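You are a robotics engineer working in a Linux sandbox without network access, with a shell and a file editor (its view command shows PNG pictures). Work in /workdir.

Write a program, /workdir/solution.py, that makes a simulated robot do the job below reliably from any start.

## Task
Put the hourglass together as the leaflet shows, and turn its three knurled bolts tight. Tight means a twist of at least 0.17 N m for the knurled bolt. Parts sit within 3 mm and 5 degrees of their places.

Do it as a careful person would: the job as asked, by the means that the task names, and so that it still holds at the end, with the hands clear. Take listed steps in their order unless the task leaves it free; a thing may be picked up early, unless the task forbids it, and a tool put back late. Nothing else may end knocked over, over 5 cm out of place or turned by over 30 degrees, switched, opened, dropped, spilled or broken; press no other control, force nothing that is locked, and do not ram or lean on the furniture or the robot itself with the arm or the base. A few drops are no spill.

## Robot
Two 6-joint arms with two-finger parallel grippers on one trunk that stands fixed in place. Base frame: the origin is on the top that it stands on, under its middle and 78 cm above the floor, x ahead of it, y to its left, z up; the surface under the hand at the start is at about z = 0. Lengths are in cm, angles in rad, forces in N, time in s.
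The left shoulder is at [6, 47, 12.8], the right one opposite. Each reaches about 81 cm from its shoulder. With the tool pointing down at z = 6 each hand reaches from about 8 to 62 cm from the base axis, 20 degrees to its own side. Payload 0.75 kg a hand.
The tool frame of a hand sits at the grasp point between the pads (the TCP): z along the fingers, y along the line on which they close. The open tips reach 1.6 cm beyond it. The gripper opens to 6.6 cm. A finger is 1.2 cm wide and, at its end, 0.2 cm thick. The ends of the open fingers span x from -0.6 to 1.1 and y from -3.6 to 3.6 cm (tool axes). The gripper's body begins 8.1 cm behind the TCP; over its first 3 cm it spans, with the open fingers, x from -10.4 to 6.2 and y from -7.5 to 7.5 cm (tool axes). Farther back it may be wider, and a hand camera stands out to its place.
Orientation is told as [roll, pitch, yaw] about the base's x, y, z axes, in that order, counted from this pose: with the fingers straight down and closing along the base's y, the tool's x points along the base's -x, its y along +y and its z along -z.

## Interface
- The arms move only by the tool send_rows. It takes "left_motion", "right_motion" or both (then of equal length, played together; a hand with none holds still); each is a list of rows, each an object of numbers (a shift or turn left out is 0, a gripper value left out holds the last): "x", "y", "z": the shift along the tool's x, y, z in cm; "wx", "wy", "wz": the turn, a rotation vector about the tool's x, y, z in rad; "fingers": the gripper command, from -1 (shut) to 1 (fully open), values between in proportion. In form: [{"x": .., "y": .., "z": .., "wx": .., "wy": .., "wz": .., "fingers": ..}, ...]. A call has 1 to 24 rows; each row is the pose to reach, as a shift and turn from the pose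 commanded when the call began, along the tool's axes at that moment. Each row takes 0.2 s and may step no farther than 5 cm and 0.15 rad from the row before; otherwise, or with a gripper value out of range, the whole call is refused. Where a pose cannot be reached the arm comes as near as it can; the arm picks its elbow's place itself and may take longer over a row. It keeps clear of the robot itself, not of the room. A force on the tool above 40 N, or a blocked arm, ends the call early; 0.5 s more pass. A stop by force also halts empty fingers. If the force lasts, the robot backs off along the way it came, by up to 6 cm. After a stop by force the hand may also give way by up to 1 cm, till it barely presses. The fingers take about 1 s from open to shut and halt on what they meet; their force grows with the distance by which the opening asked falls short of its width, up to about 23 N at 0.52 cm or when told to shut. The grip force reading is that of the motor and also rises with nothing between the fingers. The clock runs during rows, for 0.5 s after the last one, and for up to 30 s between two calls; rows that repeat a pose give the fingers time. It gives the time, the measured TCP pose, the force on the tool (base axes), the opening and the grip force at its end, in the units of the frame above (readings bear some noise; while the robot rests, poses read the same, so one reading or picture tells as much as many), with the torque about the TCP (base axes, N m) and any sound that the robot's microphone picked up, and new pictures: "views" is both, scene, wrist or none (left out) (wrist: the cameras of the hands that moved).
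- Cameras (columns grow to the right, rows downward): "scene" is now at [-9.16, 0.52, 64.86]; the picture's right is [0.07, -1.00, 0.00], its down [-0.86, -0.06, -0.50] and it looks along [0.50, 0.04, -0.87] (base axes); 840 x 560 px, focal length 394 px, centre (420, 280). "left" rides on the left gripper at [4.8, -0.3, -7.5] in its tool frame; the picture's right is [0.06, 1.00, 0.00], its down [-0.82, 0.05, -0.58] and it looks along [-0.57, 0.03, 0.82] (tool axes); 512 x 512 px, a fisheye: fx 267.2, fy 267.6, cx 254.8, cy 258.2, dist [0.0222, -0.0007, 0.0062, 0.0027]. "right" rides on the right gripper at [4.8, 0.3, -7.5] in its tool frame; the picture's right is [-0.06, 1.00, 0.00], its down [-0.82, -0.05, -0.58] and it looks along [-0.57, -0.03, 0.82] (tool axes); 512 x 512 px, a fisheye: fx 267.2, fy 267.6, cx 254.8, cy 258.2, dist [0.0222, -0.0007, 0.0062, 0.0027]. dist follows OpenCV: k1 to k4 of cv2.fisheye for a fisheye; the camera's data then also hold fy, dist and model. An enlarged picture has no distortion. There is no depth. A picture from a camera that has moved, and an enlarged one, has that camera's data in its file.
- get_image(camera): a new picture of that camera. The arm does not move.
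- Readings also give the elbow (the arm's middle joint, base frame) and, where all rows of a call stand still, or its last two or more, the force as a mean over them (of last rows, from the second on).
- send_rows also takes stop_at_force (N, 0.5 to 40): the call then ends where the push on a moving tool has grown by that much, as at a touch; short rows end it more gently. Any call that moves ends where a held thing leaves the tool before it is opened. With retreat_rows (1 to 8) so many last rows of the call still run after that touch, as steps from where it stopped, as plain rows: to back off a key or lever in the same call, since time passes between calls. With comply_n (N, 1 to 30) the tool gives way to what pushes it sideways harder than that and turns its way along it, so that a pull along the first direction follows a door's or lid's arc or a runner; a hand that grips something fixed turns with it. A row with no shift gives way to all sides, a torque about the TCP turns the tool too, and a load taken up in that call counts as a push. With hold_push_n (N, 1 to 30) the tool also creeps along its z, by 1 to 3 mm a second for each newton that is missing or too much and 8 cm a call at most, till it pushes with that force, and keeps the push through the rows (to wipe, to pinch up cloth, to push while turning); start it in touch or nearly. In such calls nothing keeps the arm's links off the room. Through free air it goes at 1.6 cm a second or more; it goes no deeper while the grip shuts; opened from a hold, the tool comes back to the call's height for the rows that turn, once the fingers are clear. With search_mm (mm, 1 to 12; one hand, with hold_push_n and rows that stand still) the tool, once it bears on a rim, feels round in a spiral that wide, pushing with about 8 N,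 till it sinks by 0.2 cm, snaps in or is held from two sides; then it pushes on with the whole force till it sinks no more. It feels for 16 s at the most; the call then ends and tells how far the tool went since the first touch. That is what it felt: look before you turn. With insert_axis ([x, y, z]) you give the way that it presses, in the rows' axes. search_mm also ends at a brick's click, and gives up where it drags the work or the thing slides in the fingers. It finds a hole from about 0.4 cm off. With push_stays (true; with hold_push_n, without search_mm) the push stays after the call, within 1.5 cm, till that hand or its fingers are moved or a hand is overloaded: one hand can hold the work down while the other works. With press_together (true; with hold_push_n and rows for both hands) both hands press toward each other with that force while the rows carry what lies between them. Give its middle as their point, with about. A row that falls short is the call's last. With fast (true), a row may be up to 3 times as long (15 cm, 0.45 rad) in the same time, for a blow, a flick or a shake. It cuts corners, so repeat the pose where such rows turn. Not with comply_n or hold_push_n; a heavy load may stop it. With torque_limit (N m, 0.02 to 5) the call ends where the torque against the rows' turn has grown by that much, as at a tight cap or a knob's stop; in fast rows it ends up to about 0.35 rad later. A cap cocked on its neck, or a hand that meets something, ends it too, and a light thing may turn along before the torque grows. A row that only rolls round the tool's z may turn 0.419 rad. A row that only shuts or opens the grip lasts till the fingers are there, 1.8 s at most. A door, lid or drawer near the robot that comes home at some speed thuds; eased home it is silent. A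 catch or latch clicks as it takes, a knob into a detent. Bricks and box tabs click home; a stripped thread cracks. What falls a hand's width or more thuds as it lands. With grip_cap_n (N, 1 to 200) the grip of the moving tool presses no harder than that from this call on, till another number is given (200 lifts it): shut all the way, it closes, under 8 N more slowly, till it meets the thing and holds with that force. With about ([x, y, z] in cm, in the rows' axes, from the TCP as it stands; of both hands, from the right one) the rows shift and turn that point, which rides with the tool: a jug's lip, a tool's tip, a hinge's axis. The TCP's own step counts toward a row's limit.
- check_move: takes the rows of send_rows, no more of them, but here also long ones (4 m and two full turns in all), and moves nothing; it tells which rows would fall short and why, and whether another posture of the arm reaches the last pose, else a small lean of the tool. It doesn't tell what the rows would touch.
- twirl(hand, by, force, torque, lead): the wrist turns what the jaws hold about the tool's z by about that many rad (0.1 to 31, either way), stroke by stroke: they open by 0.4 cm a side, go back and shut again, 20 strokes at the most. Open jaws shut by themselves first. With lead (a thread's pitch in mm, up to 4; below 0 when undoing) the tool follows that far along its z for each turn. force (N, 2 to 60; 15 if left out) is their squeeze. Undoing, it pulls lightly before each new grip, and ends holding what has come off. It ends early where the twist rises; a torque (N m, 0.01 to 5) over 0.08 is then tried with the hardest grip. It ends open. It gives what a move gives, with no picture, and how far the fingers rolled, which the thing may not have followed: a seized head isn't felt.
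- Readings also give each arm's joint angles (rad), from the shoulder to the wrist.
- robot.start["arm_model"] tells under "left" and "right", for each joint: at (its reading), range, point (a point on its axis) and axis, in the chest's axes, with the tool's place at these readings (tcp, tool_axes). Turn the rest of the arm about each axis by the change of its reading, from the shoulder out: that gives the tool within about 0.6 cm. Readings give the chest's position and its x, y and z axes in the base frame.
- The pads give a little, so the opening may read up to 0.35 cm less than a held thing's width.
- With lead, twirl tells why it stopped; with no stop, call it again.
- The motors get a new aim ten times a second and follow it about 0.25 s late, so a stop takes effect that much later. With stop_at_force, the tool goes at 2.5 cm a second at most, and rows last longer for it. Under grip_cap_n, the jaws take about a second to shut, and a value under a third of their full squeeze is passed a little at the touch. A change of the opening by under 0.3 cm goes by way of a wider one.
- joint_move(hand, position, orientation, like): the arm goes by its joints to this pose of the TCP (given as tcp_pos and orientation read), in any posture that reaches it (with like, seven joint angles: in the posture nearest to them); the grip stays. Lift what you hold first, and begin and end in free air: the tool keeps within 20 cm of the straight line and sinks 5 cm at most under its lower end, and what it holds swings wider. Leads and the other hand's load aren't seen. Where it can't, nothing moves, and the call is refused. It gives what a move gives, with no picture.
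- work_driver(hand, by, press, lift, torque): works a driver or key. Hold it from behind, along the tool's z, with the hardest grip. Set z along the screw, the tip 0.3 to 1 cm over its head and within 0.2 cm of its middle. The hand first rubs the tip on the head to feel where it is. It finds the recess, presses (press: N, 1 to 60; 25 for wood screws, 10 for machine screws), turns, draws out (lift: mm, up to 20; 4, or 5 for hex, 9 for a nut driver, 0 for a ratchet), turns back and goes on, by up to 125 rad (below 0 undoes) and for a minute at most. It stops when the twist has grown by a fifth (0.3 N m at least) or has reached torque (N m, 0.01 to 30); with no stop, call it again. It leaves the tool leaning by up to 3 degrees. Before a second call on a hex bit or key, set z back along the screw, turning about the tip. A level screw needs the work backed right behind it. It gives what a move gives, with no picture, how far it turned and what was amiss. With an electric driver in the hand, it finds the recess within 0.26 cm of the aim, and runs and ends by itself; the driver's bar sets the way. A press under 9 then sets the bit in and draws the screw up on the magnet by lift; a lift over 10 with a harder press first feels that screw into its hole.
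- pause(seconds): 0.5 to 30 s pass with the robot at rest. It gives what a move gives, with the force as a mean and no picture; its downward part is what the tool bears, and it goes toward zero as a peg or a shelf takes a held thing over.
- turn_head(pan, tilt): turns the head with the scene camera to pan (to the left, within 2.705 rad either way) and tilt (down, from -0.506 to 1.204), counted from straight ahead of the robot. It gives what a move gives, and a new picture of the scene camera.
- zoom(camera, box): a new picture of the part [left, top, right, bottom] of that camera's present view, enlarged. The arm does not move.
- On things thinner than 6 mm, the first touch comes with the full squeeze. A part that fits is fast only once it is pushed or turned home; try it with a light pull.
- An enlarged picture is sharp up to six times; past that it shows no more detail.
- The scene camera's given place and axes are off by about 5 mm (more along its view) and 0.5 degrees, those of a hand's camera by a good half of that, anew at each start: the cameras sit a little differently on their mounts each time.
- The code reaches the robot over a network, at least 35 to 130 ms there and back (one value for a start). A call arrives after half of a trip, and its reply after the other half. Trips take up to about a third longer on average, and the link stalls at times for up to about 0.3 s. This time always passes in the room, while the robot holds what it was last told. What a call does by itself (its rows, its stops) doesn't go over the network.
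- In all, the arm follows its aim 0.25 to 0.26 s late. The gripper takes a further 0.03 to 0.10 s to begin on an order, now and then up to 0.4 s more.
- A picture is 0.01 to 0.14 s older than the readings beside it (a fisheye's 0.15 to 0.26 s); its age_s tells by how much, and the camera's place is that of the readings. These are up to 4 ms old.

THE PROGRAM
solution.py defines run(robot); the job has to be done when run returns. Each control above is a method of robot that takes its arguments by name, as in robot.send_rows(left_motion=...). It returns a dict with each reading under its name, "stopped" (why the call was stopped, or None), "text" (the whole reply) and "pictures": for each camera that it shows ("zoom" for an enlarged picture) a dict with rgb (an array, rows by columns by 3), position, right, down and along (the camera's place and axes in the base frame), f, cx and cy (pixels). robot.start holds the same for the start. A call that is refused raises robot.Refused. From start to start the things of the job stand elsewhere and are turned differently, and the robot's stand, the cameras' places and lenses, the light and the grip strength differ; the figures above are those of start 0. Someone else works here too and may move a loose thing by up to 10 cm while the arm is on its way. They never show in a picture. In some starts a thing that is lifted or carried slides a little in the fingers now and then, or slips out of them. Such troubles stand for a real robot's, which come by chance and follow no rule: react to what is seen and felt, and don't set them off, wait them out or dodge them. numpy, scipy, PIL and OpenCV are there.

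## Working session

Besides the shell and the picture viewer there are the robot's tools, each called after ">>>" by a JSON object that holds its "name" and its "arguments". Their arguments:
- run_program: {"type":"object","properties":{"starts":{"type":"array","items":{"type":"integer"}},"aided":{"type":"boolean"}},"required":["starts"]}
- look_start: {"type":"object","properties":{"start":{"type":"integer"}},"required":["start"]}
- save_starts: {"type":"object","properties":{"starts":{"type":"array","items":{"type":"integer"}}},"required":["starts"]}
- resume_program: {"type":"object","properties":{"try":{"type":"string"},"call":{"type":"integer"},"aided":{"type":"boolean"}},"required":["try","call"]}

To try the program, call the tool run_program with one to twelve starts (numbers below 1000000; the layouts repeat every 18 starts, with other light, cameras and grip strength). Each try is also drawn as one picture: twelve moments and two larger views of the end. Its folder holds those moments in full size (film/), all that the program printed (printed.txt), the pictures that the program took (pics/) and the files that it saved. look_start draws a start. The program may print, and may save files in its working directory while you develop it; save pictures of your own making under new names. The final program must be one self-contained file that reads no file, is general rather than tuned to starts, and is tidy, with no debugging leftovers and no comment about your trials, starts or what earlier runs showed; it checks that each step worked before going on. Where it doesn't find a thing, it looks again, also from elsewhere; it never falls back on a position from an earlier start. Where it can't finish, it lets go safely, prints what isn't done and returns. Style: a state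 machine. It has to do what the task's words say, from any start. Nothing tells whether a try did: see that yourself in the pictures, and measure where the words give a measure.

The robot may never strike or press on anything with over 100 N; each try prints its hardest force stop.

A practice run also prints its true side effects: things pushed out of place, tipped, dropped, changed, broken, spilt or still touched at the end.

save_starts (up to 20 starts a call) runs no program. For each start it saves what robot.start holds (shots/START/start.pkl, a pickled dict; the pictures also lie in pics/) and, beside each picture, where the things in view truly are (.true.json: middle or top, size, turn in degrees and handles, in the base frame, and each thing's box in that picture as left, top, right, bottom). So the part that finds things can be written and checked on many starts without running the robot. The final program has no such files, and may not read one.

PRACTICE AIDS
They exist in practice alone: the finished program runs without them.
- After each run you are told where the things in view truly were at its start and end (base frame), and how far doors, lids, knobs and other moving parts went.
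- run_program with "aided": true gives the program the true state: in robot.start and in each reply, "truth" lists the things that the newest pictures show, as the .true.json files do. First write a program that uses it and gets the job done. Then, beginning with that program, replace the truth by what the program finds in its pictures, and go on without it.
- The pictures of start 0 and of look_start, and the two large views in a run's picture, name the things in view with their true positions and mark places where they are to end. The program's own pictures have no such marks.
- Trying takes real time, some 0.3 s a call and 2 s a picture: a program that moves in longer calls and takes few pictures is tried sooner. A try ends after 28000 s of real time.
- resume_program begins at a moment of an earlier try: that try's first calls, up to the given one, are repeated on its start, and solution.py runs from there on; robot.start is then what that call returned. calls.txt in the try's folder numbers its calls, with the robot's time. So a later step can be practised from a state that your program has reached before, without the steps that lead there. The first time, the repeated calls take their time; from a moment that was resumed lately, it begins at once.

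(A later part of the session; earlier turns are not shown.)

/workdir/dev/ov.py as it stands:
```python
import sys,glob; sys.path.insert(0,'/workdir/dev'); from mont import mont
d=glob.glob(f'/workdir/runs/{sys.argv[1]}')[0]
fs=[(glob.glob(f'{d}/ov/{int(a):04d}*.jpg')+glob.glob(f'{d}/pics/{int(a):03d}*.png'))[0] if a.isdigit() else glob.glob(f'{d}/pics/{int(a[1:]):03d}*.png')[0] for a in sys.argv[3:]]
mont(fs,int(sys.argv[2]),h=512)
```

>>> {"name": "run_program", "arguments": {"starts": [0,3,5,8], "aided": true}}

```text
start 0: the program ran to its end; ended at 614 s after 438 calls; force stops 0; side effects: hourglass bolt2 is still touched; picture: runs/009_start0/film.png
truly, at the start (base frame, cm): hourglass base middle [28.3, -5.4, 1.3], turned -87.0 degrees; dark cork ring middle [8.9, 7.6, 0.9], turned -57.0 degrees; dark cork ring middle [38.9, 26.8, 0.9], turned -47.0 degrees; sand glass middle [16.8, 27.3, 5.6], turned -3.0 degrees; walnut pillar middle [28.7, 18.1, 8.2], turned -86.0 degrees; walnut pillar middle [34.6, 18.5, 8.2], turned -86.0 degrees; walnut pillar middle [40.6, 18.9, 8.2], turned -86.0 degrees; three-armed top plate middle [45.0, -10.7, 0.6], turned -49.0 degrees; knurled bolt middle [21.6, -27.3, 8.5], turned -74.0 degrees; knurled bolt middle [27.3, -25.7, 8.5], turned -74.0 degrees; knurled bolt middle [33.1, -24.1, 8.5], turned -74.0 degrees; bolt block middle [27.2, -25.7, 2.0], turned -74.0 degrees; peg board middle [34.9, 14.5, 2.0], turned -86.0 degrees; rolled green yoga mat middle [52.5, -38.8, 6.1], its own corners [[83.0, -35.7, 5.6], [22.0, -35.7, 5.5], [22.0, -50.2, 6.1], [83.0, -50.2, 6.2]], 11% lying open; leaflet middle [67.4, -4.1, 13.3], turned -82.0 degrees
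truly, at the end (base frame, cm): hourglass base middle [28.3, -5.4, 1.3], turned -87.0 degrees; dark cork ring middle [28.3, -5.5, 2.6], turned -40.0 degrees; dark cork ring middle [28.3, -5.5, 13.3], turned 45.0 degrees; sand glass middle [28.3, -5.5, 8.0], turned -1.0 degrees; walnut pillar middle [33.0, -5.1, 8.4], turned -40.0 degrees; walnut pillar middle [25.9, -1.5, 8.4], turned -99.0 degrees; walnut pillar middle [26.3, -9.5, 8.4], turned -172.0 degrees; three-armed top plate middle [27.8, -4.3, 14.9], turned 34.0 degrees; knurled bolt middle [21.6, -27.3, 8.5], turned -74.0 degrees; knurled bolt middle [27.3, -25.7, 8.5], turned -74.0 degrees; knurled bolt middle [32.9, -5.6, 22.8], turned -59.0 degrees; peg board middle [34.9, 14.5, 2.0], turned -86.0 degrees; leaflet middle [67.4, -4.1, 13.3], turned -82.0 degrees; bolt block middle [27.2, -25.7, 2.0], turned -74.0 degrees
Traceback (most recent call last):
  File "solution.py", line 1702, in run
    else: _run(robot)
          ~~~~^^^^^^^
  File "solution.py", line 1594, in run
    Job(robot).run()
    ~~~~~~~~~~~~~~^^
  File "solution.py", line 1380, in run
    self.state = getattr(self, self.state)()
                 ~~~~~~~~~~~~~~~~~~~~~~~~~^^
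  File "solution.py", line 1682, in g
    try: r = f(self)
             ~^^^^^^
  File "solution.py", line 1538, in peck
    raise Trouble(f"the {self.step.name} does not go in")
<run_path>.Trouble: the bolt 1 does not go in

calls 438 clock 613.1 cpu 70

start 3: the program ran to its end; ended at 106 s after 55 calls; force stops 0; side effects: none; picture: runs/009_start3/film.png
truly, at the start (base frame, cm): hourglass base middle [29.7, -6.3, 1.3], turned -83.0 degrees; dark cork ring middle [14.8, -10.3, 0.9], turned 142.0 degrees; dark cork ring middle [42.9, 26.1, 0.9], turned -87.0 degrees; sand glass middle [15.8, 6.2, 5.6], turned 14.0 degrees; walnut pillar middle [28.2, 14.4, 8.2], turned -86.0 degrees; walnut pillar middle [34.1, 14.8, 8.2], turned -86.0 degrees; walnut pillar middle [40.1, 15.2, 8.2], turned -86.0 degrees; three-armed top plate middle [45.4, -5.5, 0.6], turned -172.0 degrees; knurled bolt middle [28.6, -25.2, 8.5], turned -78.0 degrees; knurled bolt middle [34.5, -23.9, 8.5], turned -78.0 degrees; knurled bolt middle [40.4, -22.7, 8.5], turned -78.0 degrees; bolt block middle [34.3, -23.9, 2.0], turned -78.0 degrees; peg board middle [34.4, 10.8, 2.0], turned -86.0 degrees; rolled green yoga mat middle [52.5, -38.8, 6.1], its own corners [[83.0, -35.7, 5.6], [22.0, -35.7, 5.5], [22.0, -50.2, 6.1], [83.0, -50.2, 6.2]], 11% lying open; leaflet middle [67.9, -7.4, 13.3], turned -83.0 degrees
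truly, at the end (base frame, cm): hourglass base middle [29.7, -6.3, 1.3], turned -83.0 degrees; dark cork ring middle [29.7, -6.3, 2.6], turned 146.0 degrees; dark cork ring middle [42.9, 26.1, 0.9], turned -87.0 degrees; sand glass middle [15.8, 6.2, 5.6], turned 14.0 degrees; walnut pillar middle [28.2, 14.4, 8.2], turned -86.0 degrees; walnut pillar middle [34.1, 14.8, 8.2], turned -86.0 degrees; walnut pillar middle [40.1, 15.2, 8.2], turned -86.0 degrees; three-armed top plate middle [45.4, -5.5, 0.6], turned -172.0 degrees; knurled bolt middle [28.6, -25.2, 8.5], turned -78.0 degrees; knurled bolt middle [34.5, -23.9, 8.5], turned -78.0 degrees; knurled bolt middle [40.4, -22.7, 8.5], turned -78.0 degrees; bolt block middle [34.3, -23.9, 2.0], turned -78.0 degrees; peg board middle [34.4, 10.8, 2.0], turned -86.0 degrees; leaflet middle [67.9, -7.4, 13.3], turned -83.0 degrees; rolled green yoga mat middle [52.5, -38.8, 6.1], its own corners [[83.0, -35.7, 5.6], [22.0, -35.7, 5.5], [22.0, -50.2, 6.1], [83.0, -50.2, 6.2]], 11% lying open
tle
    self.glide(T, point, pace)
    ~~~~~~~~~~^^^^^^^^^^^^^^^^
  File "solution.py", line 913, in glide
    self.follow(path, free=free)
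    ~~~~~~~~~~~^^^^^^^^^^^^^^^^^
  File "solution.py", line 1622, in follow
    try: return _follow(self, path, *a, **k)
                ~~~~~~~^^^^^^^^^^^^^^^^^^^^^
  File "solution.py", line 887, in follow
    self.send(aims + [aims[-1]] * 2 + [aims[-1] - drag * way * (0, 0.6, 0, 0, 0, 0)], gap)
    ~~~~~~~~~^^^^^^^^^^^^^^^^^^^^^^^^^^^^^^^^^^^^^^^^^^^^^^^^^^^^^^^^^^^^^^^^^^^^^^^^^^^^^
  File "solution.py", line 874, in send
    self.check(reply)
    ~~~~~~~~~~^^^^^^^
  File "solution.py", line 856, in check
    raise Trouble(f"the {self.side} arm stopped short: {reply['stopped'] or 'out of reach'}")
<run_path>.Trouble: the left arm stopped short: stopped in row 4 (left hand): the held thing left the tool; the commanded pose is now the measured one

calls 55 clock 105.7 cpu 5

start 5: the program ran to its end; ended at 158 s after 102 calls; force stops 0; side effects: none; picture: runs/009_start5/film.png
truly, at the start (base frame, cm): hourglass base middle [26.5, -2.8, 1.3], turned -93.0 degrees; dark cork ring middle [11.4, 33.3, 0.9], turned -153.0 degrees; dark cork ring middle [34.7, 35.3, 0.9], turned 159.0 degrees; sand glass middle [27.0, 12.8, 6.1], turned -78.0 degrees; walnut pillar middle [23.9, 19.8, 8.2], turned -78.0 degrees; walnut pillar middle [29.7, 21.1, 8.2], turned -78.0 degrees; walnut pillar middle [35.6, 22.4, 8.2], turned -78.0 degrees; three-armed top plate middle [46.4, -17.3, 0.6], turned 44.0 degrees; knurled bolt middle [15.3, -19.0, 8.5], turned -79.0 degrees; knurled bolt middle [21.2, -17.9, 8.5], turned -79.0 degrees; knurled bolt middle [27.1, -16.8, 8.5], turned -79.0 degrees; peg board middle [30.6, 17.2, 2.0], turned -78.0 degrees; bolt block middle [21.0, -17.8, 2.0], turned -79.0 degrees; rolled green yoga mat middle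 [52.5, -33.8, 6.1], its own corners [[83.0, -30.7, 5.6], [22.0, -30.7, 5.5], [22.0, -45.2, 6.1], [83.0, -45.2, 6.2]], 11% lying open; leaflet middle [67.7, -2.4, 13.3], turned -95.0 degrees; hand towel middle [54.1, 52.0, 0.3], its own corners [[29.7, 66.5, 0.4], [29.5, 38.8, 0.4], [77.7, 38.1, 0.4], [77.9, 65.7, 0.3]], 100% lying open
truly, at the end (base frame, cm): hourglass base middle [26.5, -2.8, 1.3], turned -93.0 degrees; dark cork ring middle [11.4, 33.3, 0.9], turned -153.0 degrees; dark cork ring middle [26.4, -2.7, 2.6], turned 35.0 degrees; sand glass middle [26.4, -2.7, 8.0], turned -81.0 degrees; walnut pillar middle [23.9, 19.8, 8.2], turned -78.0 degrees; walnut pillar middle [29.7, 21.1, 8.2], turned -78.0 degrees; walnut pillar middle [35.6, 22.4, 8.2], turned -78.0 degrees; three-armed top plate middle [46.4, -17.3, 0.6], turned 44.0 degrees; knurled bolt middle [15.3, -19.0, 8.5], turned -79.0 degrees; knurled bolt middle [21.2, -17.9, 8.5], turned -79.0 degrees; knurled bolt middle [27.1, -16.8, 8.5], turned -79.0 degrees; bolt block middle [21.0, -17.8, 2.0], turned -79.0 degrees; peg board middle [30.6, 17.2, 2.0], turned -78.0 degrees; rolled green yoga mat middle [52.5, -33.8, 6.1], its own corners [[83.0, -30.7, 5.6], [22.0, -30.7, 5.5], [22.0, -45.2, 6.1], [83.0, -45.2, 6.2]], 11% lying open; leaflet middle [67.7, -2.4, 13.3], turned -95.0 degrees
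^^^^^^^^^^^^^^^^^^^^^^^^^^^^^^^^^^^^^^^^^^^^^^^^^^^
  File "solution.py", line 920, in settle
    self.glide(T, point, pace)
    ~~~~~~~~~~^^^^^^^^^^^^^^^^
  File "solution.py", line 913, in glide
    self.follow(path, free=free)
    ~~~~~~~~~~~^^^^^^^^^^^^^^^^^
  File "solution.py", line 1622, in follow
    try: return _follow(self, path, *a, **k)
                ~~~~~~~^^^^^^^^^^^^^^^^^^^^^
  File "solution.py", line 887, in follow
    self.send(aims + [aims[-1]] * 2 + [aims[-1] - drag * way * (0, 0.6, 0, 0, 0, 0)], gap)
    ~~~~~~~~~^^^^^^^^^^^^^^^^^^^^^^^^^^^^^^^^^^^^^^^^^^^^^^^^^^^^^^^^^^^^^^^^^^^^^^^^^^^^^
  File "solution.py", line 874, in send
    self.check(reply)
    ~~~~~~~~~~^^^^^^^
  File "solution.py", line 856, in check
    raise Trouble(f"the {self.side} arm stopped short: {reply['stopped'] or 'out of reach'}")
<run_path>.Trouble: the left arm stopped short: out of reach

calls 102 clock 158.3 cpu 10

start 8: the program ran to its end; ended at 451 s after 314 calls; force stops 0; side effects: hourglass bolt2 is still touched; picture: runs/009_start8/film.png
truly, at the start (base frame, cm): hourglass base middle [28.6, -1.1, 1.3], turned -87.0 degrees; dark cork ring middle [15.6, 20.4, 0.9], turned -53.0 degrees; dark cork ring middle [30.3, 29.4, 0.9], turned 88.0 degrees; sand glass middle [16.4, -2.7, 5.6], turned -83.0 degrees; walnut pillar middle [25.4, 20.7, 8.2], turned -95.0 degrees; walnut pillar middle [31.4, 20.2, 8.2], turned -95.0 degrees; walnut pillar middle [37.4, 19.7, 8.2], turned -95.0 degrees; three-armed top plate middle [48.4, 0.5, 0.6], turned -16.0 degrees; knurled bolt middle [19.6, -17.0, 8.5], turned -78.0 degrees; knurled bolt middle [25.5, -15.7, 8.5], turned -78.0 degrees; knurled bolt middle [31.4, -14.5, 8.5],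 turned -78.0 degrees; bolt block middle [25.4, -15.6, 2.0], turned -78.0 degrees; peg board middle [31.1, 16.2, 2.0], turned -95.0 degrees; hand towel middle [54.1, 52.0, 0.3], its own corners [[29.7, 66.5, 0.4], [29.5, 38.8, 0.4], [77.7, 38.1, 0.4], [77.9, 65.7, 0.3]], 100% lying open; rolled green yoga mat middle [52.5, -33.8, 6.1], its own corners [[83.0, -30.7, 5.6], [22.0, -30.7, 5.5], [22.0, -45.2, 6.1], [83.0, -45.2, 6.2]], 11% lying open; leaflet middle [68.5, 1.2, 13.3], turned -91.0 degrees
truly, at the end (base frame, cm): hourglass base middle [28.6, -1.1, 1.3], turned -87.0 degrees; dark cork ring middle [28.6, -1.1, 2.6], turned -46.0 degrees; dark cork ring middle [28.6, -1.1, 13.3], turned -58.0 degrees; sand glass middle [28.6, -1.2, 8.0], turned -64.0 degrees; walnut pillar middle [33.8, 0.4, 8.4], turned -41.0 degrees; walnut pillar middle [26.7, 3.9, 8.4], turned -114.0 degrees; walnut pillar middle [37.4, -8.3, 0.9], turned 110.0 degrees; three-armed top plate middle [29.2, 2.2, 14.9], turned 35.0 degrees; knurled bolt middle [19.6, -17.0, 8.5], turned -78.0 degrees; knurled bolt middle [25.5, -15.7, 8.5], turned -78.0 degrees; knurled bolt middle [33.5, 0.7, 21.9], turned -77.0 degrees; peg board middle [31.0, 16.2, 2.0], turned -95.0 degrees; bolt block middle [25.4, -15.6, 2.0], turned -78.0 degrees; leaflet middle [68.5, 1.2, 13.3], turned -91.0 degrees
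Traceback (most recent call last):
  File "solution.py", line 1702, in run
    else: _run(robot)
          ~~~~^^^^^^^
  File "solution.py", line 1594, in run
    Job(robot).run()
    ~~~~~~~~~~~~~~^^
  File "solution.py", line 1380, in run
    self.state = getattr(self, self.state)()
                 ~~~~~~~~~~~~~~~~~~~~~~~~~^^
  File "solution.py", line 1682, in g
    try: r = f(self)
             ~^^^^^^
  File "solution.py", line 1539, in peck
    self.arm.glide(self.tool_for(self.step.depth + 0.6), self.foot(), pace=0.7, free=False)
    ~~~~~~~~~~~~~~^^^^^^^^^^^^^^^^^^^^^^^^^^^^^^^^^^^^^^^^^^^^^^^^^^^^^^^^^^^^^^^^^^^^^^^^^
  File "solution.py", line 912, in glide
    raise Trouble(f"the {self.side} arm cannot reach")
<run_path>.Trouble: the right arm cannot reach

calls 314 clock 449.6 cpu 52
```

```bash
cd /workdir; ls runs; sed -n '/STATE carry step 6/,/STATE approach step 7/p' runs/009_start0/log.txt | cut -c1-175 | head -120
```

```text
002_start0
003_start0
004_start0
005_start0
005_start1
005_start3
005_start8
006_start0
007_start0
007_start8
008_start0
008_start8
009_start0
009_start3
009_start5
009_start8
[265 392s] STATE carry step 6 cpu 30 right top plate 1
[267 403s]   move l n=23 tip [28.98 36.78 25.41] err [ 0.08 -0.1  -0.29] dq [-4.  3.  7.  7. -9.  2.] F [ 1.7 -0.9 -0.3] gap 2.96 0.1
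[268 408s]   move r n=15 tip [26.62 -2.57 16.87] err [-0.13  0.04 -0.09] dq [ 2. -0.  4.  2. -3.  2.] F [2.4 4.3 0.6] gap 2.92 22.7
[270 414s]   move l n=24 tip [33.57  9.52 20.8 ] err [-0.14  0.11 -0.11] dq [-0. -1.  3. -5.  3. -1.] F [-0.9  0.5  0.4] gap 6.56 0.0
[271 414s]   see r base 1: True n 40 sup 1.00 sur 0.6 dbt 3.1 off [-0.02 -0.07 -0.01] [-0.002  0.    -0.   ] (wide 1.00)
[271 414s]   see r pillar 1: True n 44 sup 0.75 sur 0.4 dbt 1.1 off [-0.   -0.01  0.01] [ 0.002 -0.001 -0.   ] (wide 0.82)
[271 414s]   see r pillar 3: hidden
[271 414s]   see r pillar 2: hidden
[271 414s]   see r top plate 1: True n 172 sup 0.67 sur 1.0 dbt 1.7 off [ 0.01  0.   -0.02] [-0.    -0.005  0.003] (wide 0.68)
[272 414s]   see l base 1: hidden
[272 414s]   see l pillar 1: True n 115 sup 0.82 sur 1.6 dbt 6.0 off [-0.11  0.02 -0.03] [ 0.006  0.005 -0.002] 
[272 414s]   see l pillar 3: True n 104 sup 0.85 sur 1.4 dbt 2.3 off [ 0.06 -0.05 -0.  ] [0.    0.003 0.   ] 
[272 414s]   see l pillar 2: True n 39 sup 0.66 sur 1.2 dbt 1.7 off [-0.03 -0.06 -0.01] [ 0.003 -0.001 -0.002] (wide 0.64)
[272 414s]   see l top plate 1: True n 115 sup 0.63 sur 0.7 dbt 12.0 off [-0.   -0.03  0.17] [-0.007 -0.002 -0.001] JOLT from 0.30
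[272 414s]   MISS [-0.158  0.095  2.562] lean [ 0.    -0.013] yaw 0.002 [True, True]
[272 414s] STATE align step 6 cpu 36 right top plate 1
[273 417s]   move r n=2 tip [26.82 -2.83 15.73] err [ 0.03 -0.17 -0.08] dq [-4. -1.  5.  4.  2. -4.] F [-0.9 -2.3 -0.7] gap 2.92 23.0
[274 419s]   move r n=1 tip [26.84 -2.6  15.88] err [0.05 0.06 0.06] dq [ 0.  4. -8. -2.  5. -2.] F [-0.8 -1.  -0.8] gap 2.92 23.2
[275 419s]   see r base 1: True n 39 sup 1.00 sur 0.5 dbt 2.0 off [-0.01 -0.04 -0.  ] [-0.001  0.    -0.   ] (wide 1.00)
[275 419s]   see r pillar 1: True n 31 sup 0.81 sur 0.5 dbt 0.7 off [0.01 0.01 0.01] [ 0.001 -0.001  0.   ] (wide 0.84)
[275 419s]   see r pillar 3: hidden
[275 419s]   see r pillar 2: hidden
[275 419s]   see r top plate 1: True n 173 sup 0.69 sur 2.7 dbt 4.9 off [ 0.03  0.05 -0.18] [-0.006 -0.003  0.001] (wide 0.66)
[276 419s]   see l base 1: hidden
[276 419s]   see l pillar 1: True n 119 sup 0.79 sur 0.6 dbt 2.6 off [-0.02 -0.03 -0.01] [ 0.001  0.    -0.   ] 
[276 419s]   see l pillar 3: True n 109 sup 0.83 sur 0.5 dbt 1.0 off [ 0.   -0.01 -0.02] [0. 0. 0.] 
[276 419s]   see l pillar 2: hidden
[276 419s]   see l top plate 1: True n 119 sup 0.76 sur 1.6 dbt 2.0 off [ 0.   -0.02  0.03] [ 0.001  0.006 -0.001] 
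[276 419s]   MISS [0.021 0.071 1.483] lean [-0.004 -0.002] yaw 0.002 [True, True]
[277 421s]   move r n=1 tip [26.82 -2.77 15.56] err [-0.03 -0.1   0.05] dq [ 0. -1.  0. -2.  4.  3.] F [-0.9 -1.6 -0.7] gap 2.92 22.9
[278 423s]   move r n=1 tip [26.93 -2.69 15.42] err [ 0.08 -0.01 -0.1 ] dq [-2. -1.  4.  1. -5. -0.] F [-0.2 -0.2 -0.4] gap 2.92 23.5
[279 424s]   move r n=1 tip [26.79 -2.77 15.47] err [-0.06 -0.1  -0.05] dq [ 1. -1.  3. -2.  2. -0.] F [-0.3 -2.5 -2.2] gap 2.92 23.2
[280 426s]   move r n=1 tip [27.   -2.57 15.63] err [0.15 0.1  0.11] dq [-4.  4. -9.  4.  3. -5.] F [-1.1 -1.7 -1. ] gap 2.92 22.8
[281 426s]   see r base 1: True n 39 sup 1.00 sur 0.2 dbt 2.4 off [ 0.02 -0.    0.01] [ 0. -0. -0.] (wide 1.00)
[281 426s]   see r pillar 1: True n 33 sup 0.76 sur 0.3 dbt 0.7 off [0.   0.   0.01] [ 0.001 -0.001  0.   ] (wide 0.85)
[281 426s]   see r pillar 3: hidden
[281 426s]   see r pillar 2: hidden
[281 426s]   see r top plate 1: True n 174 sup 0.70 sur 0.8 dbt 1.7 off [ 0.    0.   -0.02] [-0.003 -0.003  0.   ] (wide 0.68)
[282 426s]   see l base 1: hidden
[282 426s]   see l pillar 1: True n 115 sup 0.87 sur 0.9 dbt 3.0 off [-0.05 -0.    0.05] [ 0.     0.002 -0.001] 
[282 426s]   see l pillar 3: True n 107 sup 0.85 sur 1.2 dbt 1.0 off [-0.02  0.01  0.03] [-0.     0.001  0.   ] 
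[282 426s]   see l pillar 2: hidden
[282 426s]   see l top plate 1: True n 117 sup 0.74 sur 1.0 dbt 2.2 off [-0.   -0.02 -0.03] [ 0.003  0.003 -0.001] 
[282 426s]   MISS [0.147 0.117 1.084] lean [ 0.004 -0.006] yaw 0.002 [True, True]
[283 428s]   move r n=1 tip [26.77 -2.6  15.45] err [-0.09  0.09 -0.08] dq [  3.  -3.   7.  -1. -10.   0.] F [1.5 3.4 0. ] gap 2.92 22.6
[284 430s]   move r n=1 tip [26.95 -2.84 15.47] err [ 0.09 -0.16 -0.06] dq [-4. -4.  9.  2. -5.  1.] F [ 0.1 -1.6 -2.2] gap 2.92 22.7
[285 431s]   move r n=1 tip [26.85 -2.74 15.76] err [-0.01 -0.05  0.23] dq [ 0. -3. -2. -2.  4. -2.] F [-0.8 -1.9 -1.2] gap 2.92 22.8
[286 432s]   move r n=1 tip [26.84 -2.64 15.49] err [-0.02  0.04 -0.04] dq [ 1.  2. -1. -1. -0. -3.] F [1.6 2.9 1.9] gap 2.92 23.0
[287 432s]   see r base 1: True n 38 sup 1.00 sur 0.2 dbt 2.4 off [-0.01  0.02  0.  ] [0. 0. 0.] (wide 1.00)
[287 432s]   see r pillar 1: True n 21 sup 0.67 sur 0.1 dbt 0.7 off [ 0. -0.  0.] [ 0. -0. -0.] (wide 0.86)
[287 432s]   see r pillar 3: hidden
[287 432s]   see r pillar 2: hidden
[287 432s]   see r top plate 1: True n 174 sup 0.70 sur 0.5 dbt 1.6 off [ 0.    0.   -0.01] [-0.002 -0.002  0.   ] 
[288 432s]   see l base 1: hidden
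[288 432s]   see l pillar 1: True n 115 sup 0.94 sur 0.8 dbt 3.3 off [-0.05 -0.01  0.04] [ 0.     0.001 -0.   ] 
[288 432s]   see l pillar 3: True n 103 sup 0.86 sur 0.7 dbt 0.9 off [-0.01  0.01  0.02] [-0.  0.  0.] 
[288 432s]   see l pillar 2: hidden
[288 432s]   see l top plate 1: True n 120 sup 0.78 sur 1.2 dbt 2.1 off [-0.01 -0.01 -0.07] [ 0.002  0.001 -0.001] 
[288 432s]   MISS [0.006 0.04  0.949] lean [0.001 0.   ] yaw 0.003 [True, True]
[288 432s] STATE insert step 6 cpu 39 right top plate 1
[289 435s]   move r n=3 tip [26.87 -2.56 14.49] err [0.   0.13 0.1 ] dq [ 1.  1. -6.  0.  0.  0.] F [1.3 1.4 4. ] gap 2.92 23.2
[290 435s]   see r base 1: True n 40 sup 0.97 sur 0.5 dbt 1.8 off [-0.   -0.03 -0.  ] [-0.001  0.    -0.   ] (wide 0.97)
[290 435s]   see r pillar 1: True n 25 sup 0.76 sur 0.5 dbt 0.7 off [0.01 0.01 0.01] [ 0.    -0.001  0.   ] (wide 0.80)
[290 435s]   see r pillar 3: hidden
[290 435s]   see r pillar 2: hidden
[290 435s]   see r top plate 1: True n 173 sup 0.76 sur 0.5 dbt 1.6 off [-0.   -0.01  0.01] [-0.001 -0.001 -0.001] 
[291 435s]   see l base 1: True n 24 sup 0.62 sur 1.9 dbt 1.1 off [ 0.01  0.04 -0.06] [ 0.002 -0.     0.   ] (wide 0.92)
[291 435s]   see l pillar 1: True n 103 sup 0.89 sur 0.4 dbt 0.6 off [-0.01 -0.01 -0.  ] [-0. -0. -0.] 
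[291 435s]   see l pillar 3: True n 89 sup 0.93 sur 1.6 dbt 0.6 off [-0.02  0.01  0.01] [-0.001 -0.002 -0.   ] 
[291 435s]   see l pillar 2: hidden
[291 435s]   see l top plate 1: True n 119 sup 0.85 sur 0.8 dbt 1.7 off [-0.01 -0.01  0.01] [ 0.002  0.001 -0.001] 
[291 435s]   MISS [0.019 0.149 0.034] lean [ 0.001 -0.004] yaw -0.001 [True, True]
[291 435s] STATE release step 6 cpu 40 right top plate 1
[292 438s]   fingers r 4.20 -> 4.24 f 0.1 shift [-0.04 -0.04  0.  ]
[293 441s]   move r n=5 tip [26.83 -2.49 18.17] err [-0.    0.1   0.22] dq [ 2.  1. -9. -1.  4.  6.] F [-0.9 -1.3 -0.6] gap 4.24 0.0
[294 441s]   see r base 1: True n 48 sup 0.98 sur 0.4 dbt 2.3 off [ 0.03 -0.01  0.02] [ 0.    -0.001 -0.   ] 
[294 441s]   see r pillar 1: hidden
[294 441s]   see r pillar 3: hidden
[294 441s]   see r pillar 2: hidden
[294 441s]   see r top plate 1: True n 210 sup 0.77 sur 1.1 dbt 4.0 off [-0.04  0.08 -0.05] [-0.01  -0.004 -0.   ] 
[295 441s]   see l base 1: True n 21 sup 0.86 sur 0.5 dbt 2.7 off [-0.04  0.01 -0.01] [ 0.     0.001 -0.001] (wide 0.96)
[295 441s]   see l pillar 1: True n 104 sup 0.90 sur 0.9 dbt 1.0 off [ 0.01 -0.02 -0.01] [0.001 0.    0.001] 
[295 441s]   see l pillar 3: True n 88 sup 0.93 sur 0.6 dbt 0.7 off [-0.01  0.    0.01] [-0.    -0.001 -0.   ] 
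[295 441s]   see l pillar 2: hidden
[295 441s]   see l top plate 1: True n 200 sup 0.71 sur 2.0 dbt 1.9 off [-0.01 -0.01  0.06] [ 0.011  0.004 -0.002] (wide 0.76)
[295 441s]   MISS [-0.02   0.075  0.041] lean [ 0.001 -0.005] yaw -0.002 [True, True]
[295 441s] STATE choose step 6 cpu 41 right top plate 1
[295 441s]   grasp right knurled bolt 1 tool z [ 0.28  0.28 -0.92] q [ 0.69 -0.24  2.09  0.01  0.9  -0.1 ]
[295 441s] STATE approach step 7 cpu 42 right knurled bolt 1
```

View /workdir/runs/009_start0/film.png

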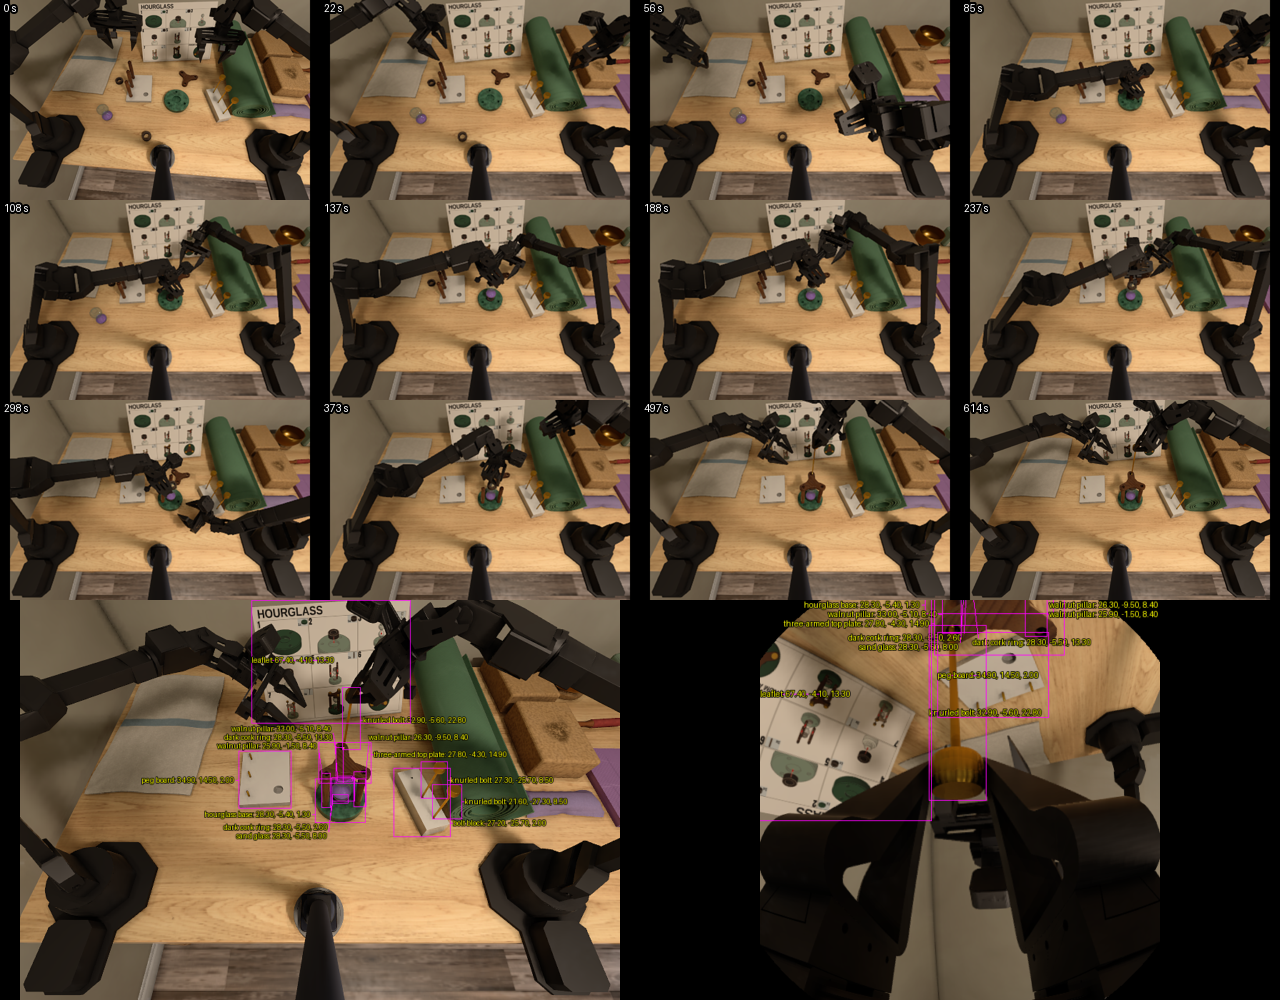

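```bash
cd /workdir; sed -n '/STATE approach step 7/,$p' runs/009_start0/log.txt | grep -v "pillar [23]\|base 1" | cut -c1-165 | head -110
```

```text
[295 441s] STATE approach step 7 cpu 42 right knurled bolt 1
[296 447s]   move r n=17 tip [ 33.1  -23.96  19.03] err [0.07 0.02 0.09] dq [-2.  1. -3.  1.  1. -1.] F [1.7 0.8 2.1] gap 4.24 0.1
[297 447s]   see r knurled bolt 1: True n 184 sup 0.79 sur 1.6 dbt 9.2 off [ 0.44  0.26 -0.05] [ 0.018  0.014 -0.   ] 
[298 449s]   move r n=3 tip [ 33.55 -23.71  17.01] err [-0.01  0.12 -0.11] dq [ 7.  4. -1. -9. -2. 13.] F [0.6 0.6 0.7] gap 4.24 0.1
[299 449s]   see r knurled bolt 1: True n 186 sup 0.81 sur 0.6 dbt 1.3 off [ 0.05  0.05 -0.01] [ 0.005 -0.005  0.   ] 
[300 451s]   move r n=3 tip [ 33.66 -23.84  14.89] err [ 0.09 -0.03 -0.18] dq [-4.  7. -2.  5.  1. -9.] F [0.1 1.4 0.1] gap 4.24 0.1
[301 451s]   see r knurled bolt 1: True n 189 sup 0.79 sur 0.9 dbt 1.4 off [0.04 0.05 0.02] [ 0.007 -0.005 -0.   ] 
[302 453s]   move r n=1 tip [ 33.44 -23.81  15.17] err [-0.14  0.01  0.09] dq [ 4. -5.  2. -4.  1.  4.] F [1.4 1.5 0. ] gap 4.24 0.0
[303 454s]   move r n=1 tip [ 33.63 -23.83  15.24] err [ 0.06 -0.01  0.16] dq [ -4.  -5.   1.   7.  -4. -11.] F [-1.2 -1.2 -0.7] gap 4.24 0.2
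[303 454s] STATE grip step 7 cpu 42 right knurled bolt 1
[304 456s]   fingers r 0.00 -> 2.38 f 23.5 shift [ 0.05 -0.    0.07]
[305 458s]   move r n=8 tip [ 33.68 -23.87  20.  ] err [ 0.   -0.05 -0.2 ] dq [-1.  3.  3. -1. -1.  9.] F [-0.7  0.2 -3.3] gap 2.38 23.6
[306 458s]   see r knurled bolt 1: True n 164 sup 0.97 sur 0.8 dbt 4.5 off [ 0.06 -0.04  0.01] [0.006 0.001 0.   ] 
[306 458s] STATE carry step 7 cpu 42 right knurled bolt 1
[307 463s]   move r n=14 tip [32.96 -4.84 31.95] err [-0.17  0.07  0.05] dq [ 3.  1. -4.  1.  4. -1.] F [ 0.1  0.3 -2. ] gap 2.38 23.3
[308 465s]   move l n=5 tip [35.79  4.39 22.1 ] err [-0.02 -0.09  0.17] dq [ 1.  1. -6.  1.  2. -0.] F [-2.4  2.  -1.5] gap 6.56 0.1
[309 465s]   see r pillar 1: True n 64 sup 0.80 sur 0.8 dbt 0.3 off [ 0.01 -0.02  0.02] [ 0.    -0.    -0.001] 
[309 465s]   see r top plate 1: True n 204 sup 0.92 sur 2.0 dbt 0.7 off [ 0.06 -0.    0.08] [-0.001  0.001 -0.001] 
[309 465s]   see r knurled bolt 1: True n 159 sup 0.98 sur 0.8 dbt 0.8 off [-0.02  0.01  0.  ] [-0.002  0.003  0.   ] 
[310 465s]   see l pillar 1: True n 105 sup 0.80 sur 0.9 dbt 0.5 off [ 0.   -0.03 -0.01] [0.001 0.    0.001] 
[310 465s]   see l top plate 1: True n 210 sup 0.85 sur 0.4 dbt 0.8 off [ 0.   -0.01  0.01] [ 0.001 -0.001  0.   ] 
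[310 465s]   see l knurled bolt 1: True n 166 sup 0.85 sur 1.4 dbt 0.7 off [0.01 0.01 0.02] [0.002 0.004 0.   ] 
[310 465s]   MISS [-0.176  0.106 15.462] lean [ 0.006 -0.001]  [True, True]
[310 465s] STATE align step 7 cpu 43 right knurled bolt 1
[311 468s]   move r n=4 tip [33.24 -5.06 30.46] err [ 0.08 -0.04 -0.43] dq [-2.  2. 10.  0. -3.  1.] F [-0.5  0.6 -1.6] gap 2.38 22.7
[312 469s]   move r n=1 tip [33.11 -4.88 31.07] err [-0.06  0.12  0.18] dq [ 2.  1. -7.  2.  1. -4.] F [1.5 2.1 1.2] gap 2.38 23.7
[313 471s]   move r n=1 tip [33.31 -4.99 31.03] err [0.14 0.01 0.15] dq [-1. -1. -2. -2. -4. -0.] F [2.2 3.7 2. ] gap 2.38 23.3
[314 472s]   move r n=1 tip [33.02 -5.01 30.71] err [-0.16 -0.01 -0.18] dq [2. 1. 3. 0. 4. 4.] F [0.7 1.2 0.3] gap 2.38 22.8
[315 472s]   see r pillar 1: True n 74 sup 0.72 sur 0.6 dbt 0.3 off [ 0.   -0.02  0.01] [ 0.    -0.    -0.001] 
[315 472s]   see r top plate 1: True n 204 sup 0.90 sur 0.5 dbt 0.4 off [ 0.01 -0.    0.02] [-0. -0.  0.] 
[315 472s]   see r knurled bolt 1: True n 159 sup 0.96 sur 0.8 dbt 0.7 off [-0.   -0.01 -0.01] [-0.004 -0.002  0.   ] 
[316 472s]   see l pillar 1: True n 117 sup 0.83 sur 0.7 dbt 0.4 off [-0.   -0.02  0.  ] [ 0. -0.  0.] 
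[316 472s]   see l top plate 1: True n 208 sup 0.86 sur 0.4 dbt 0.6 off [-0. -0. -0.] [ 0.    -0.001  0.001] 
[316 472s]   see l knurled bolt 1: True n 166 sup 0.94 sur 1.8 dbt 0.6 off [-0.04  0.    0.03] [0.001 0.004 0.   ] 
[316 472s]   MISS [-0.178 -0.218 14.221] lean [0.008 0.006]  [True, True]
[317 475s]   move r n=2 tip [33.29 -5.05 30.43] err [ 0.12 -0.03 -0.01] dq [-3. -1.  2.  1. -4.  2.] F [2.1 3.8 1.4] gap 2.38 22.9
[318 476s]   move r n=1 tip [33.13 -5.12 30.56] err [-0.04 -0.1   0.12] dq [-1. -0. -5.  2.  8. -4.] F [-2.3 -3.7 -3.7] gap 2.38 22.7
[319 478s]   move r n=1 tip [33.2  -5.03 30.33] err [ 0.02 -0.01 -0.11] dq [-1. -0.  4.  2. -3. -4.] F [2.5 3.1 2.6] gap 2.38 23.5
[320 478s]   see r pillar 1: True n 77 sup 0.81 sur 0.5 dbt 0.3 off [ 0.   -0.01  0.01] [ 0. -0. -0.] 
[320 478s]   see r top plate 1: True n 204 sup 0.90 sur 0.3 dbt 0.4 off [ 0.   -0.    0.01] [-0.    -0.     0.001] 
[320 478s]   see r knurled bolt 1: True n 160 sup 0.97 sur 0.6 dbt 0.7 off [ 0.01 -0.   -0.01] [-0.002 -0.002 -0.   ] 
[321 478s]   see l pillar 1: True n 116 sup 0.80 sur 0.5 dbt 0.4 off [-0.01 -0.01  0.  ] [ 0.    -0.001 -0.   ] 
[321 478s]   see l top plate 1: True n 205 sup 0.84 sur 0.3 dbt 0.5 off [-0. -0. -0.] [ 0.001 -0.    -0.   ] 
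[321 478s]   see l knurled bolt 1: True n 165 sup 0.94 sur 1.7 dbt 0.6 off [-0.04 -0.    0.04] [0.    0.004 0.   ] 
[321 478s]   MISS [ 0.023 -0.123 13.856] lean [ 0.004 -0.002]  [True, True]
[321 478s] STATE insert step 7 cpu 46 right knurled bolt 1
[322 482s]   move r n=7 tip [32.97 -5.05 29.6 ] err [-0.2  -0.03  1.13] dq [  3. -18.  -4.  -1.  -6.  -1.] F [1.1 1.  6.2] gap 2.38 22.8
[323 484s]   move r n=4 tip [33.19 -5.03 29.55] err [ 0.01 -0.01  1.38] dq [ -0. -18. -11.   0.  -8.  -0.] F [ 0.3  0.2 12.3] gap 2.37 22.6
[324 484s]   see r pillar 1: True n 82 sup 0.76 sur 0.8 dbt 0.3 off [ 0.   -0.02  0.01] [ 0.    -0.    -0.001] 
[324 484s]   see r top plate 1: True n 204 sup 0.72 sur 1.9 dbt 0.4 off [-0.01  0.01 -0.05] [ 0.001 -0.    -0.004] 
[324 484s]   see r knurled bolt 1: True n 147 sup 0.99 sur 0.7 dbt 0.7 off [ 0.01 -0.01 -0.  ] [-0.004 -0.002  0.   ] 
[325 484s]   see l pillar 1: True n 114 sup 0.82 sur 0.8 dbt 0.4 off [ 0.   -0.02 -0.  ] [ 0. -0.  0.] 
[325 484s]   see l top plate 1: True n 200 sup 0.85 sur 0.9 dbt 5.4 off [-0.07  0.07  0.05] [-0.002  0.001 -0.024] JOLT from 0.66
[325 484s]   see l knurled bolt 1: True n 150 sup 0.83 sur 4.1 dbt 0.6 off [-0.14 -0.03 -0.02] [-0.005  0.017 -0.   ] 
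[325 484s]   MISS [ 0.206  0.233 13.109] lean [-0.011 -0.023]  [True, True]
[325 484s] STATE peck step 7 cpu 47 right knurled bolt 1
[326 487s]   move r n=5 tip [33.15 -5.19 31.07] err [-0.03 -0.13  0.4 ] dq [-1. -3. -9.  0.  8. -0.] F [-2.4 -3.2 -4. ] gap 2.37 23.1
[327 487s]   see r pillar 1: True n 68 sup 0.79 sur 0.3 dbt 0.3 off [ 0.   -0.    0.01] [ 0. -0. -0.] 
[327 487s]   see r top plate 1: True n 203 sup 0.91 sur 2.5 dbt 1.0 off [ 0.03 -0.04 -0.01] [-0.004  0.002  0.015] 
[327 487s]   see r knurled bolt 1: True n 159 sup 0.95 sur 1.1 dbt 0.8 off [-0.   -0.04 -0.  ] [-0.008 -0.001  0.   ] 
[328 487s]   see l pillar 1: True n 116 sup 0.83 sur 0.3 dbt 0.4 off [-0.01 -0.    0.  ] [ 0. -0. -0.] 
[328 487s]   see l top plate 1: True n 210 sup 0.86 sur 1.9 dbt 0.6 off [-0.   -0.02 -0.05] [ 0.003 -0.002  0.002] 
[328 487s]   see l knurled bolt 1: True n 166 sup 0.83 sur 2.9 dbt 0.6 off [-0.08 -0.02  0.03] [-0.003  0.012 -0.   ] 
[328 487s]   MISS [-0.03  -0.393 14.604] lean [0.006 0.005]  [True, True]
[328 487s] STATE align step 7 cpu 48 right knurled bolt 1
[329 490s]   move r n=2 tip [33.22 -5.24 31.07] err [ 0.04 -0.17  0.2 ] dq [-4. -2. -3.  3.  6. -0.] F [-1.3 -1.9 -3.7] gap 2.37 22.5
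[330 491s]   move r n=1 tip [33.28 -4.95 30.72] err [ 0.1   0.11 -0.16] dq [ 2.  4. -1. -6. -3.  2.] F [0.7 1.6 0.7] gap 2.37 22.7
[331 493s]   move r n=1 tip [33.18 -5.15 30.64] err [ 0.01 -0.09 -0.23] dq [-3. -3. 12.  4. -5. -1.] F [2.1 1.2 0.5] gap 2.37 23.1
[332 494s]   move r n=1 tip [33.13 -5.   30.91] err [-0.04  0.06  0.04] dq [ 3. -0. -0. -4. -1.  3.] F [-0.2  0.7 -1.7] gap 2.37 23.4
[333 494s]   see r pillar 1: True n 73 sup 0.78 sur 0.4 dbt 0.3 off [ 0.   -0.01  0.01] [ 0. -0. -0.] 
[333 494s]   see r top plate 1: True n 202 sup 0.90 sur 0.6 dbt 0.4 off [ 0.   -0.   -0.01] [-0.001 -0.     0.002] 
[333 494s]   see r knurled bolt 1: True n 160 sup 0.96 sur 0.9 dbt 0.8 off [-0.01 -0.03 -0.01] [-0.007  0.     0.   ] 
[334 494s]   see l pillar 1: True n 116 sup 0.82 sur 0.4 dbt 0.4 off [-0.01 -0.01  0.  ] [-0.    -0.001 -0.   ] 
[334 494s]   see l top plate 1: True n 210 sup 0.90 sur 1.2 dbt 0.5 off [-0.01 -0.01 -0.02] [ 0.002 -0.002  0.001] 
[334 494s]   see l knurled bolt 1: True n 166 sup 0.87 sur 2.0 dbt 0.6 off [-0.04 -0.01  0.02] [-0.001  0.008  0.   ] 
[334 494s]   MISS [ 0.012 -0.172 14.44 ] lean [0.002 0.003]  [True, True]
[335 497s]   move r n=3 tip [33.26 -5.04 30.41] err [ 0.1   0.04 -0.01] dq [-2. -1.  4.  2. -8.  2.] F [1.1 2.2 0.2] gap 2.37 22.2
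[336 498s]   move r n=1 tip [33.1  -5.08 30.49] err [-0.07 -0.01  0.06] dq [ 1.  4. -9. -0. 10. -1.] F [-2.1 -2.5 -3. ] gap 2.37 22.6
[337 500s]   move r n=1 tip [33.25 -5.1  30.29] err [ 0.08 -0.03 -0.13] dq [ -1.  -4.  11.  -1. -10.   5.] F [ 1.2  1.7 -0.1] gap 2.37 22.6
[338 501s]   move r n=1 tip [32.91 -5.09 30.72] err [-0.26 -0.02  0.29] dq [ 4. -4. -5. -1.  7.  1.] F [ 0.3 -1.9 -1. ] gap 2.37 23.5
[339 501s]   see r pillar 1: True n 76 sup 0.76 sur 0.3 dbt 0.3 off [ 0.   -0.01  0.01] [-0. -0. -0.] 
[339 501s]   see r top plate 1: True n 203 sup 0.88 sur 0.5 dbt 0.4 off [0. 0. 0.] [-0.001 -0.     0.002] 
[339 501s]   see r knurled bolt 1: True n 162 sup 0.99 sur 0.9 dbt 0.8 off [-0.   -0.02 -0.01] [-0.005 -0.002 -0.   ] 
[340 501s]   see l pillar 1: True n 117 sup 0.81 sur 0.4 dbt 0.4 off [-0.01 -0.01  0.  ] [-0.    -0.001 -0.   ] 
[340 501s]   see l top plate 1: True n 208 sup 0.87 sur 0.8 dbt 0.5 off [-0.01 -0.01 -0.01] [ 0.001 -0.001  0.001] 
[340 501s]   see l knurled bolt 1: True n 165 sup 0.95 sur 1.4 dbt 0.6 off [-0.02 -0.01  0.03] [0.001 0.004 0.   ] 
[340 501s]   MISS [-0.203 -0.138 14.27 ] lean [ 0.    -0.004]  [True, True]
[341 503s]   move r n=1 tip [33.23 -5.08 30.74] err [0.06 0.   0.33] dq [-0. -0. -9. -2.  3. -0.] F [-0.4  0.7  0.3] gap 2.37 23.1
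[342 505s]   move r n=1 tip [33.25 -5.08 30.52] err [0.08 0.01 0.1 ] dq [ 0.  1. -5. -3.  1.  2.] F [0.  1.5 0.4] gap 2.37 23.3
[343 506s]   move r n=1 tip [33.27 -5.09 30.36] err [ 0.09 -0.   -0.06] dq [-1. -1.  4. -1. -5.  2.] F [0.9 1.4 0.2] gap 2.37 22.8
[344 508s]   move r n=1 tip [33.13 -5.08 30.35] err [-0.04  0.   -0.06] dq [-1.  1.  0.  4.  2. -0.] F [-0.1  0.8 -2.2] gap 2.37 22.9
[345 508s]   see r pillar 1: True n 77 sup 0.79 sur 0.3 dbt 0.3 off [ 0.   -0.01  0.01] [-0. -0. -0.] 
[345 508s]   see r top plate 1: True n 204 sup 0.88 sur 0.6 dbt 0.4 off [-0.   -0.01 -0.  ] [-0.    -0.     0.001] 
[345 508s]   see r knurled bolt 1: True n 162 sup 0.95 sur 0.6 dbt 0.8 off [-0.01 -0.   -0.01] [-0.002 -0.001 -0.   ] 
[346 508s]   see l pillar 1: True n 117 sup 0.84 sur 0.4 dbt 0.4 off [-0.   -0.01  0.  ] [-0.    -0.001 -0.   ] 
[346 508s]   see l top plate 1: True n 205 sup 0.82 sur 0.7 dbt 0.5 off [-0.01 -0.01 -0.01] [ 0.001 -0.001  0.001] 
[346 508s]   see l knurled bolt 1: True n 164 sup 0.94 sur 1.6 dbt 0.6 off [-0.04 -0.    0.03] [0.    0.004 0.   ] 
[346 508s]   MISS [-0.094 -0.151 13.894] lean [ 0.008 -0.004]  [True, True]
[347 510s]   move r n=1 tip [33.14 -5.06 30.13] err [-0.03  0.03 -0.28] dq [1. 3. 3. 0. 1. 0.] F [ 0.4 -0.4 -1.9] gap 2.37 22.8
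[348 512s]   move r n=1 tip [33.45 -5.05 30.7 ] err [0.27 0.04 0.29] dq [-4.  0. -6.  1. -6. -2.] F [-0.1  1.3 -0.5] gap 2.37 23.3
[349 513s]   move r n=1 tip [33.2  -5.18 30.16] err [ 0.02 -0.09 -0.25] dq [-1.  1.  6. -1.  1. -1.] F [0.8 2.6 0.8] gap 2.37 23.3
[350 514s]   move r n=1 tip [33.09 -5.03 30.57] err [-0.09  0.06  0.16] dq [ 2. -0. -4. -1.  2.  2.] F [-0.2 -1.8 -2.5] gap 2.37 23.3
[351 514s]   see r pillar 1: True n 77 sup 0.77 sur 0.4 dbt 0.3 off [ 0.   -0.01  0.01] [-0. -0. -0.] 
[351 514s]   see r top plate 1: True n 204 sup 0.90 sur 0.5 dbt 0.4 off [0.01 0.   0.01] [-0.    -0.     0.001] 
[351 514s]   see r knurled bolt 1: True n 161 sup 0.96 sur 0.5 dbt 0.8 off [ 0.   -0.01 -0.01] [-0.002 -0.002 -0.   ] 
[352 514s]   see l pillar 1: True n 117 sup 0.85 sur 0.3 dbt 0.4 off [-0.01 -0.    0.  ] [-0.    -0.001 -0.   ] 
[352 514s]   see l top plate 1: True n 208 sup 0.85 sur 0.6 dbt 0.5 off [-0.   -0.01 -0.01] [ 0.001 -0.001  0.001] 
[352 514s]   see l knurled bolt 1: True n 166 sup 0.84 sur 0.9 dbt 0.6 off [-0.01 -0.01  0.02] [0.    0.003 0.   ] 
[352 514s]   MISS [-0.047 -0.048 14.09 ] lean [ 0.001 -0.007]  [True, True]
[352 514s] STATE insert step 7 cpu 51 right knurled bolt 1
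```

```bash
cd /workdir; python3 dev/ov.py 009_start0 2 320 321 324 325; ls runs/009_start0/pics | tail -3; grep -n "^32[0-9]" runs/009_start0/calls.txt
```

```text
481_zoom.png
482_zoom.json
482_zoom.png
320:320 477.9 s zoom
321:321 478.6 s zoom
322:322 481.7 s send_rows
323:323 483.7 s send_rows
324:324 483.8 s zoom
325:325 484.4 s zoom
326:326 487.1 s send_rows
327:327 487.2 s zoom
328:328 487.9 s zoom
329:329 489.9 s send_rows
```

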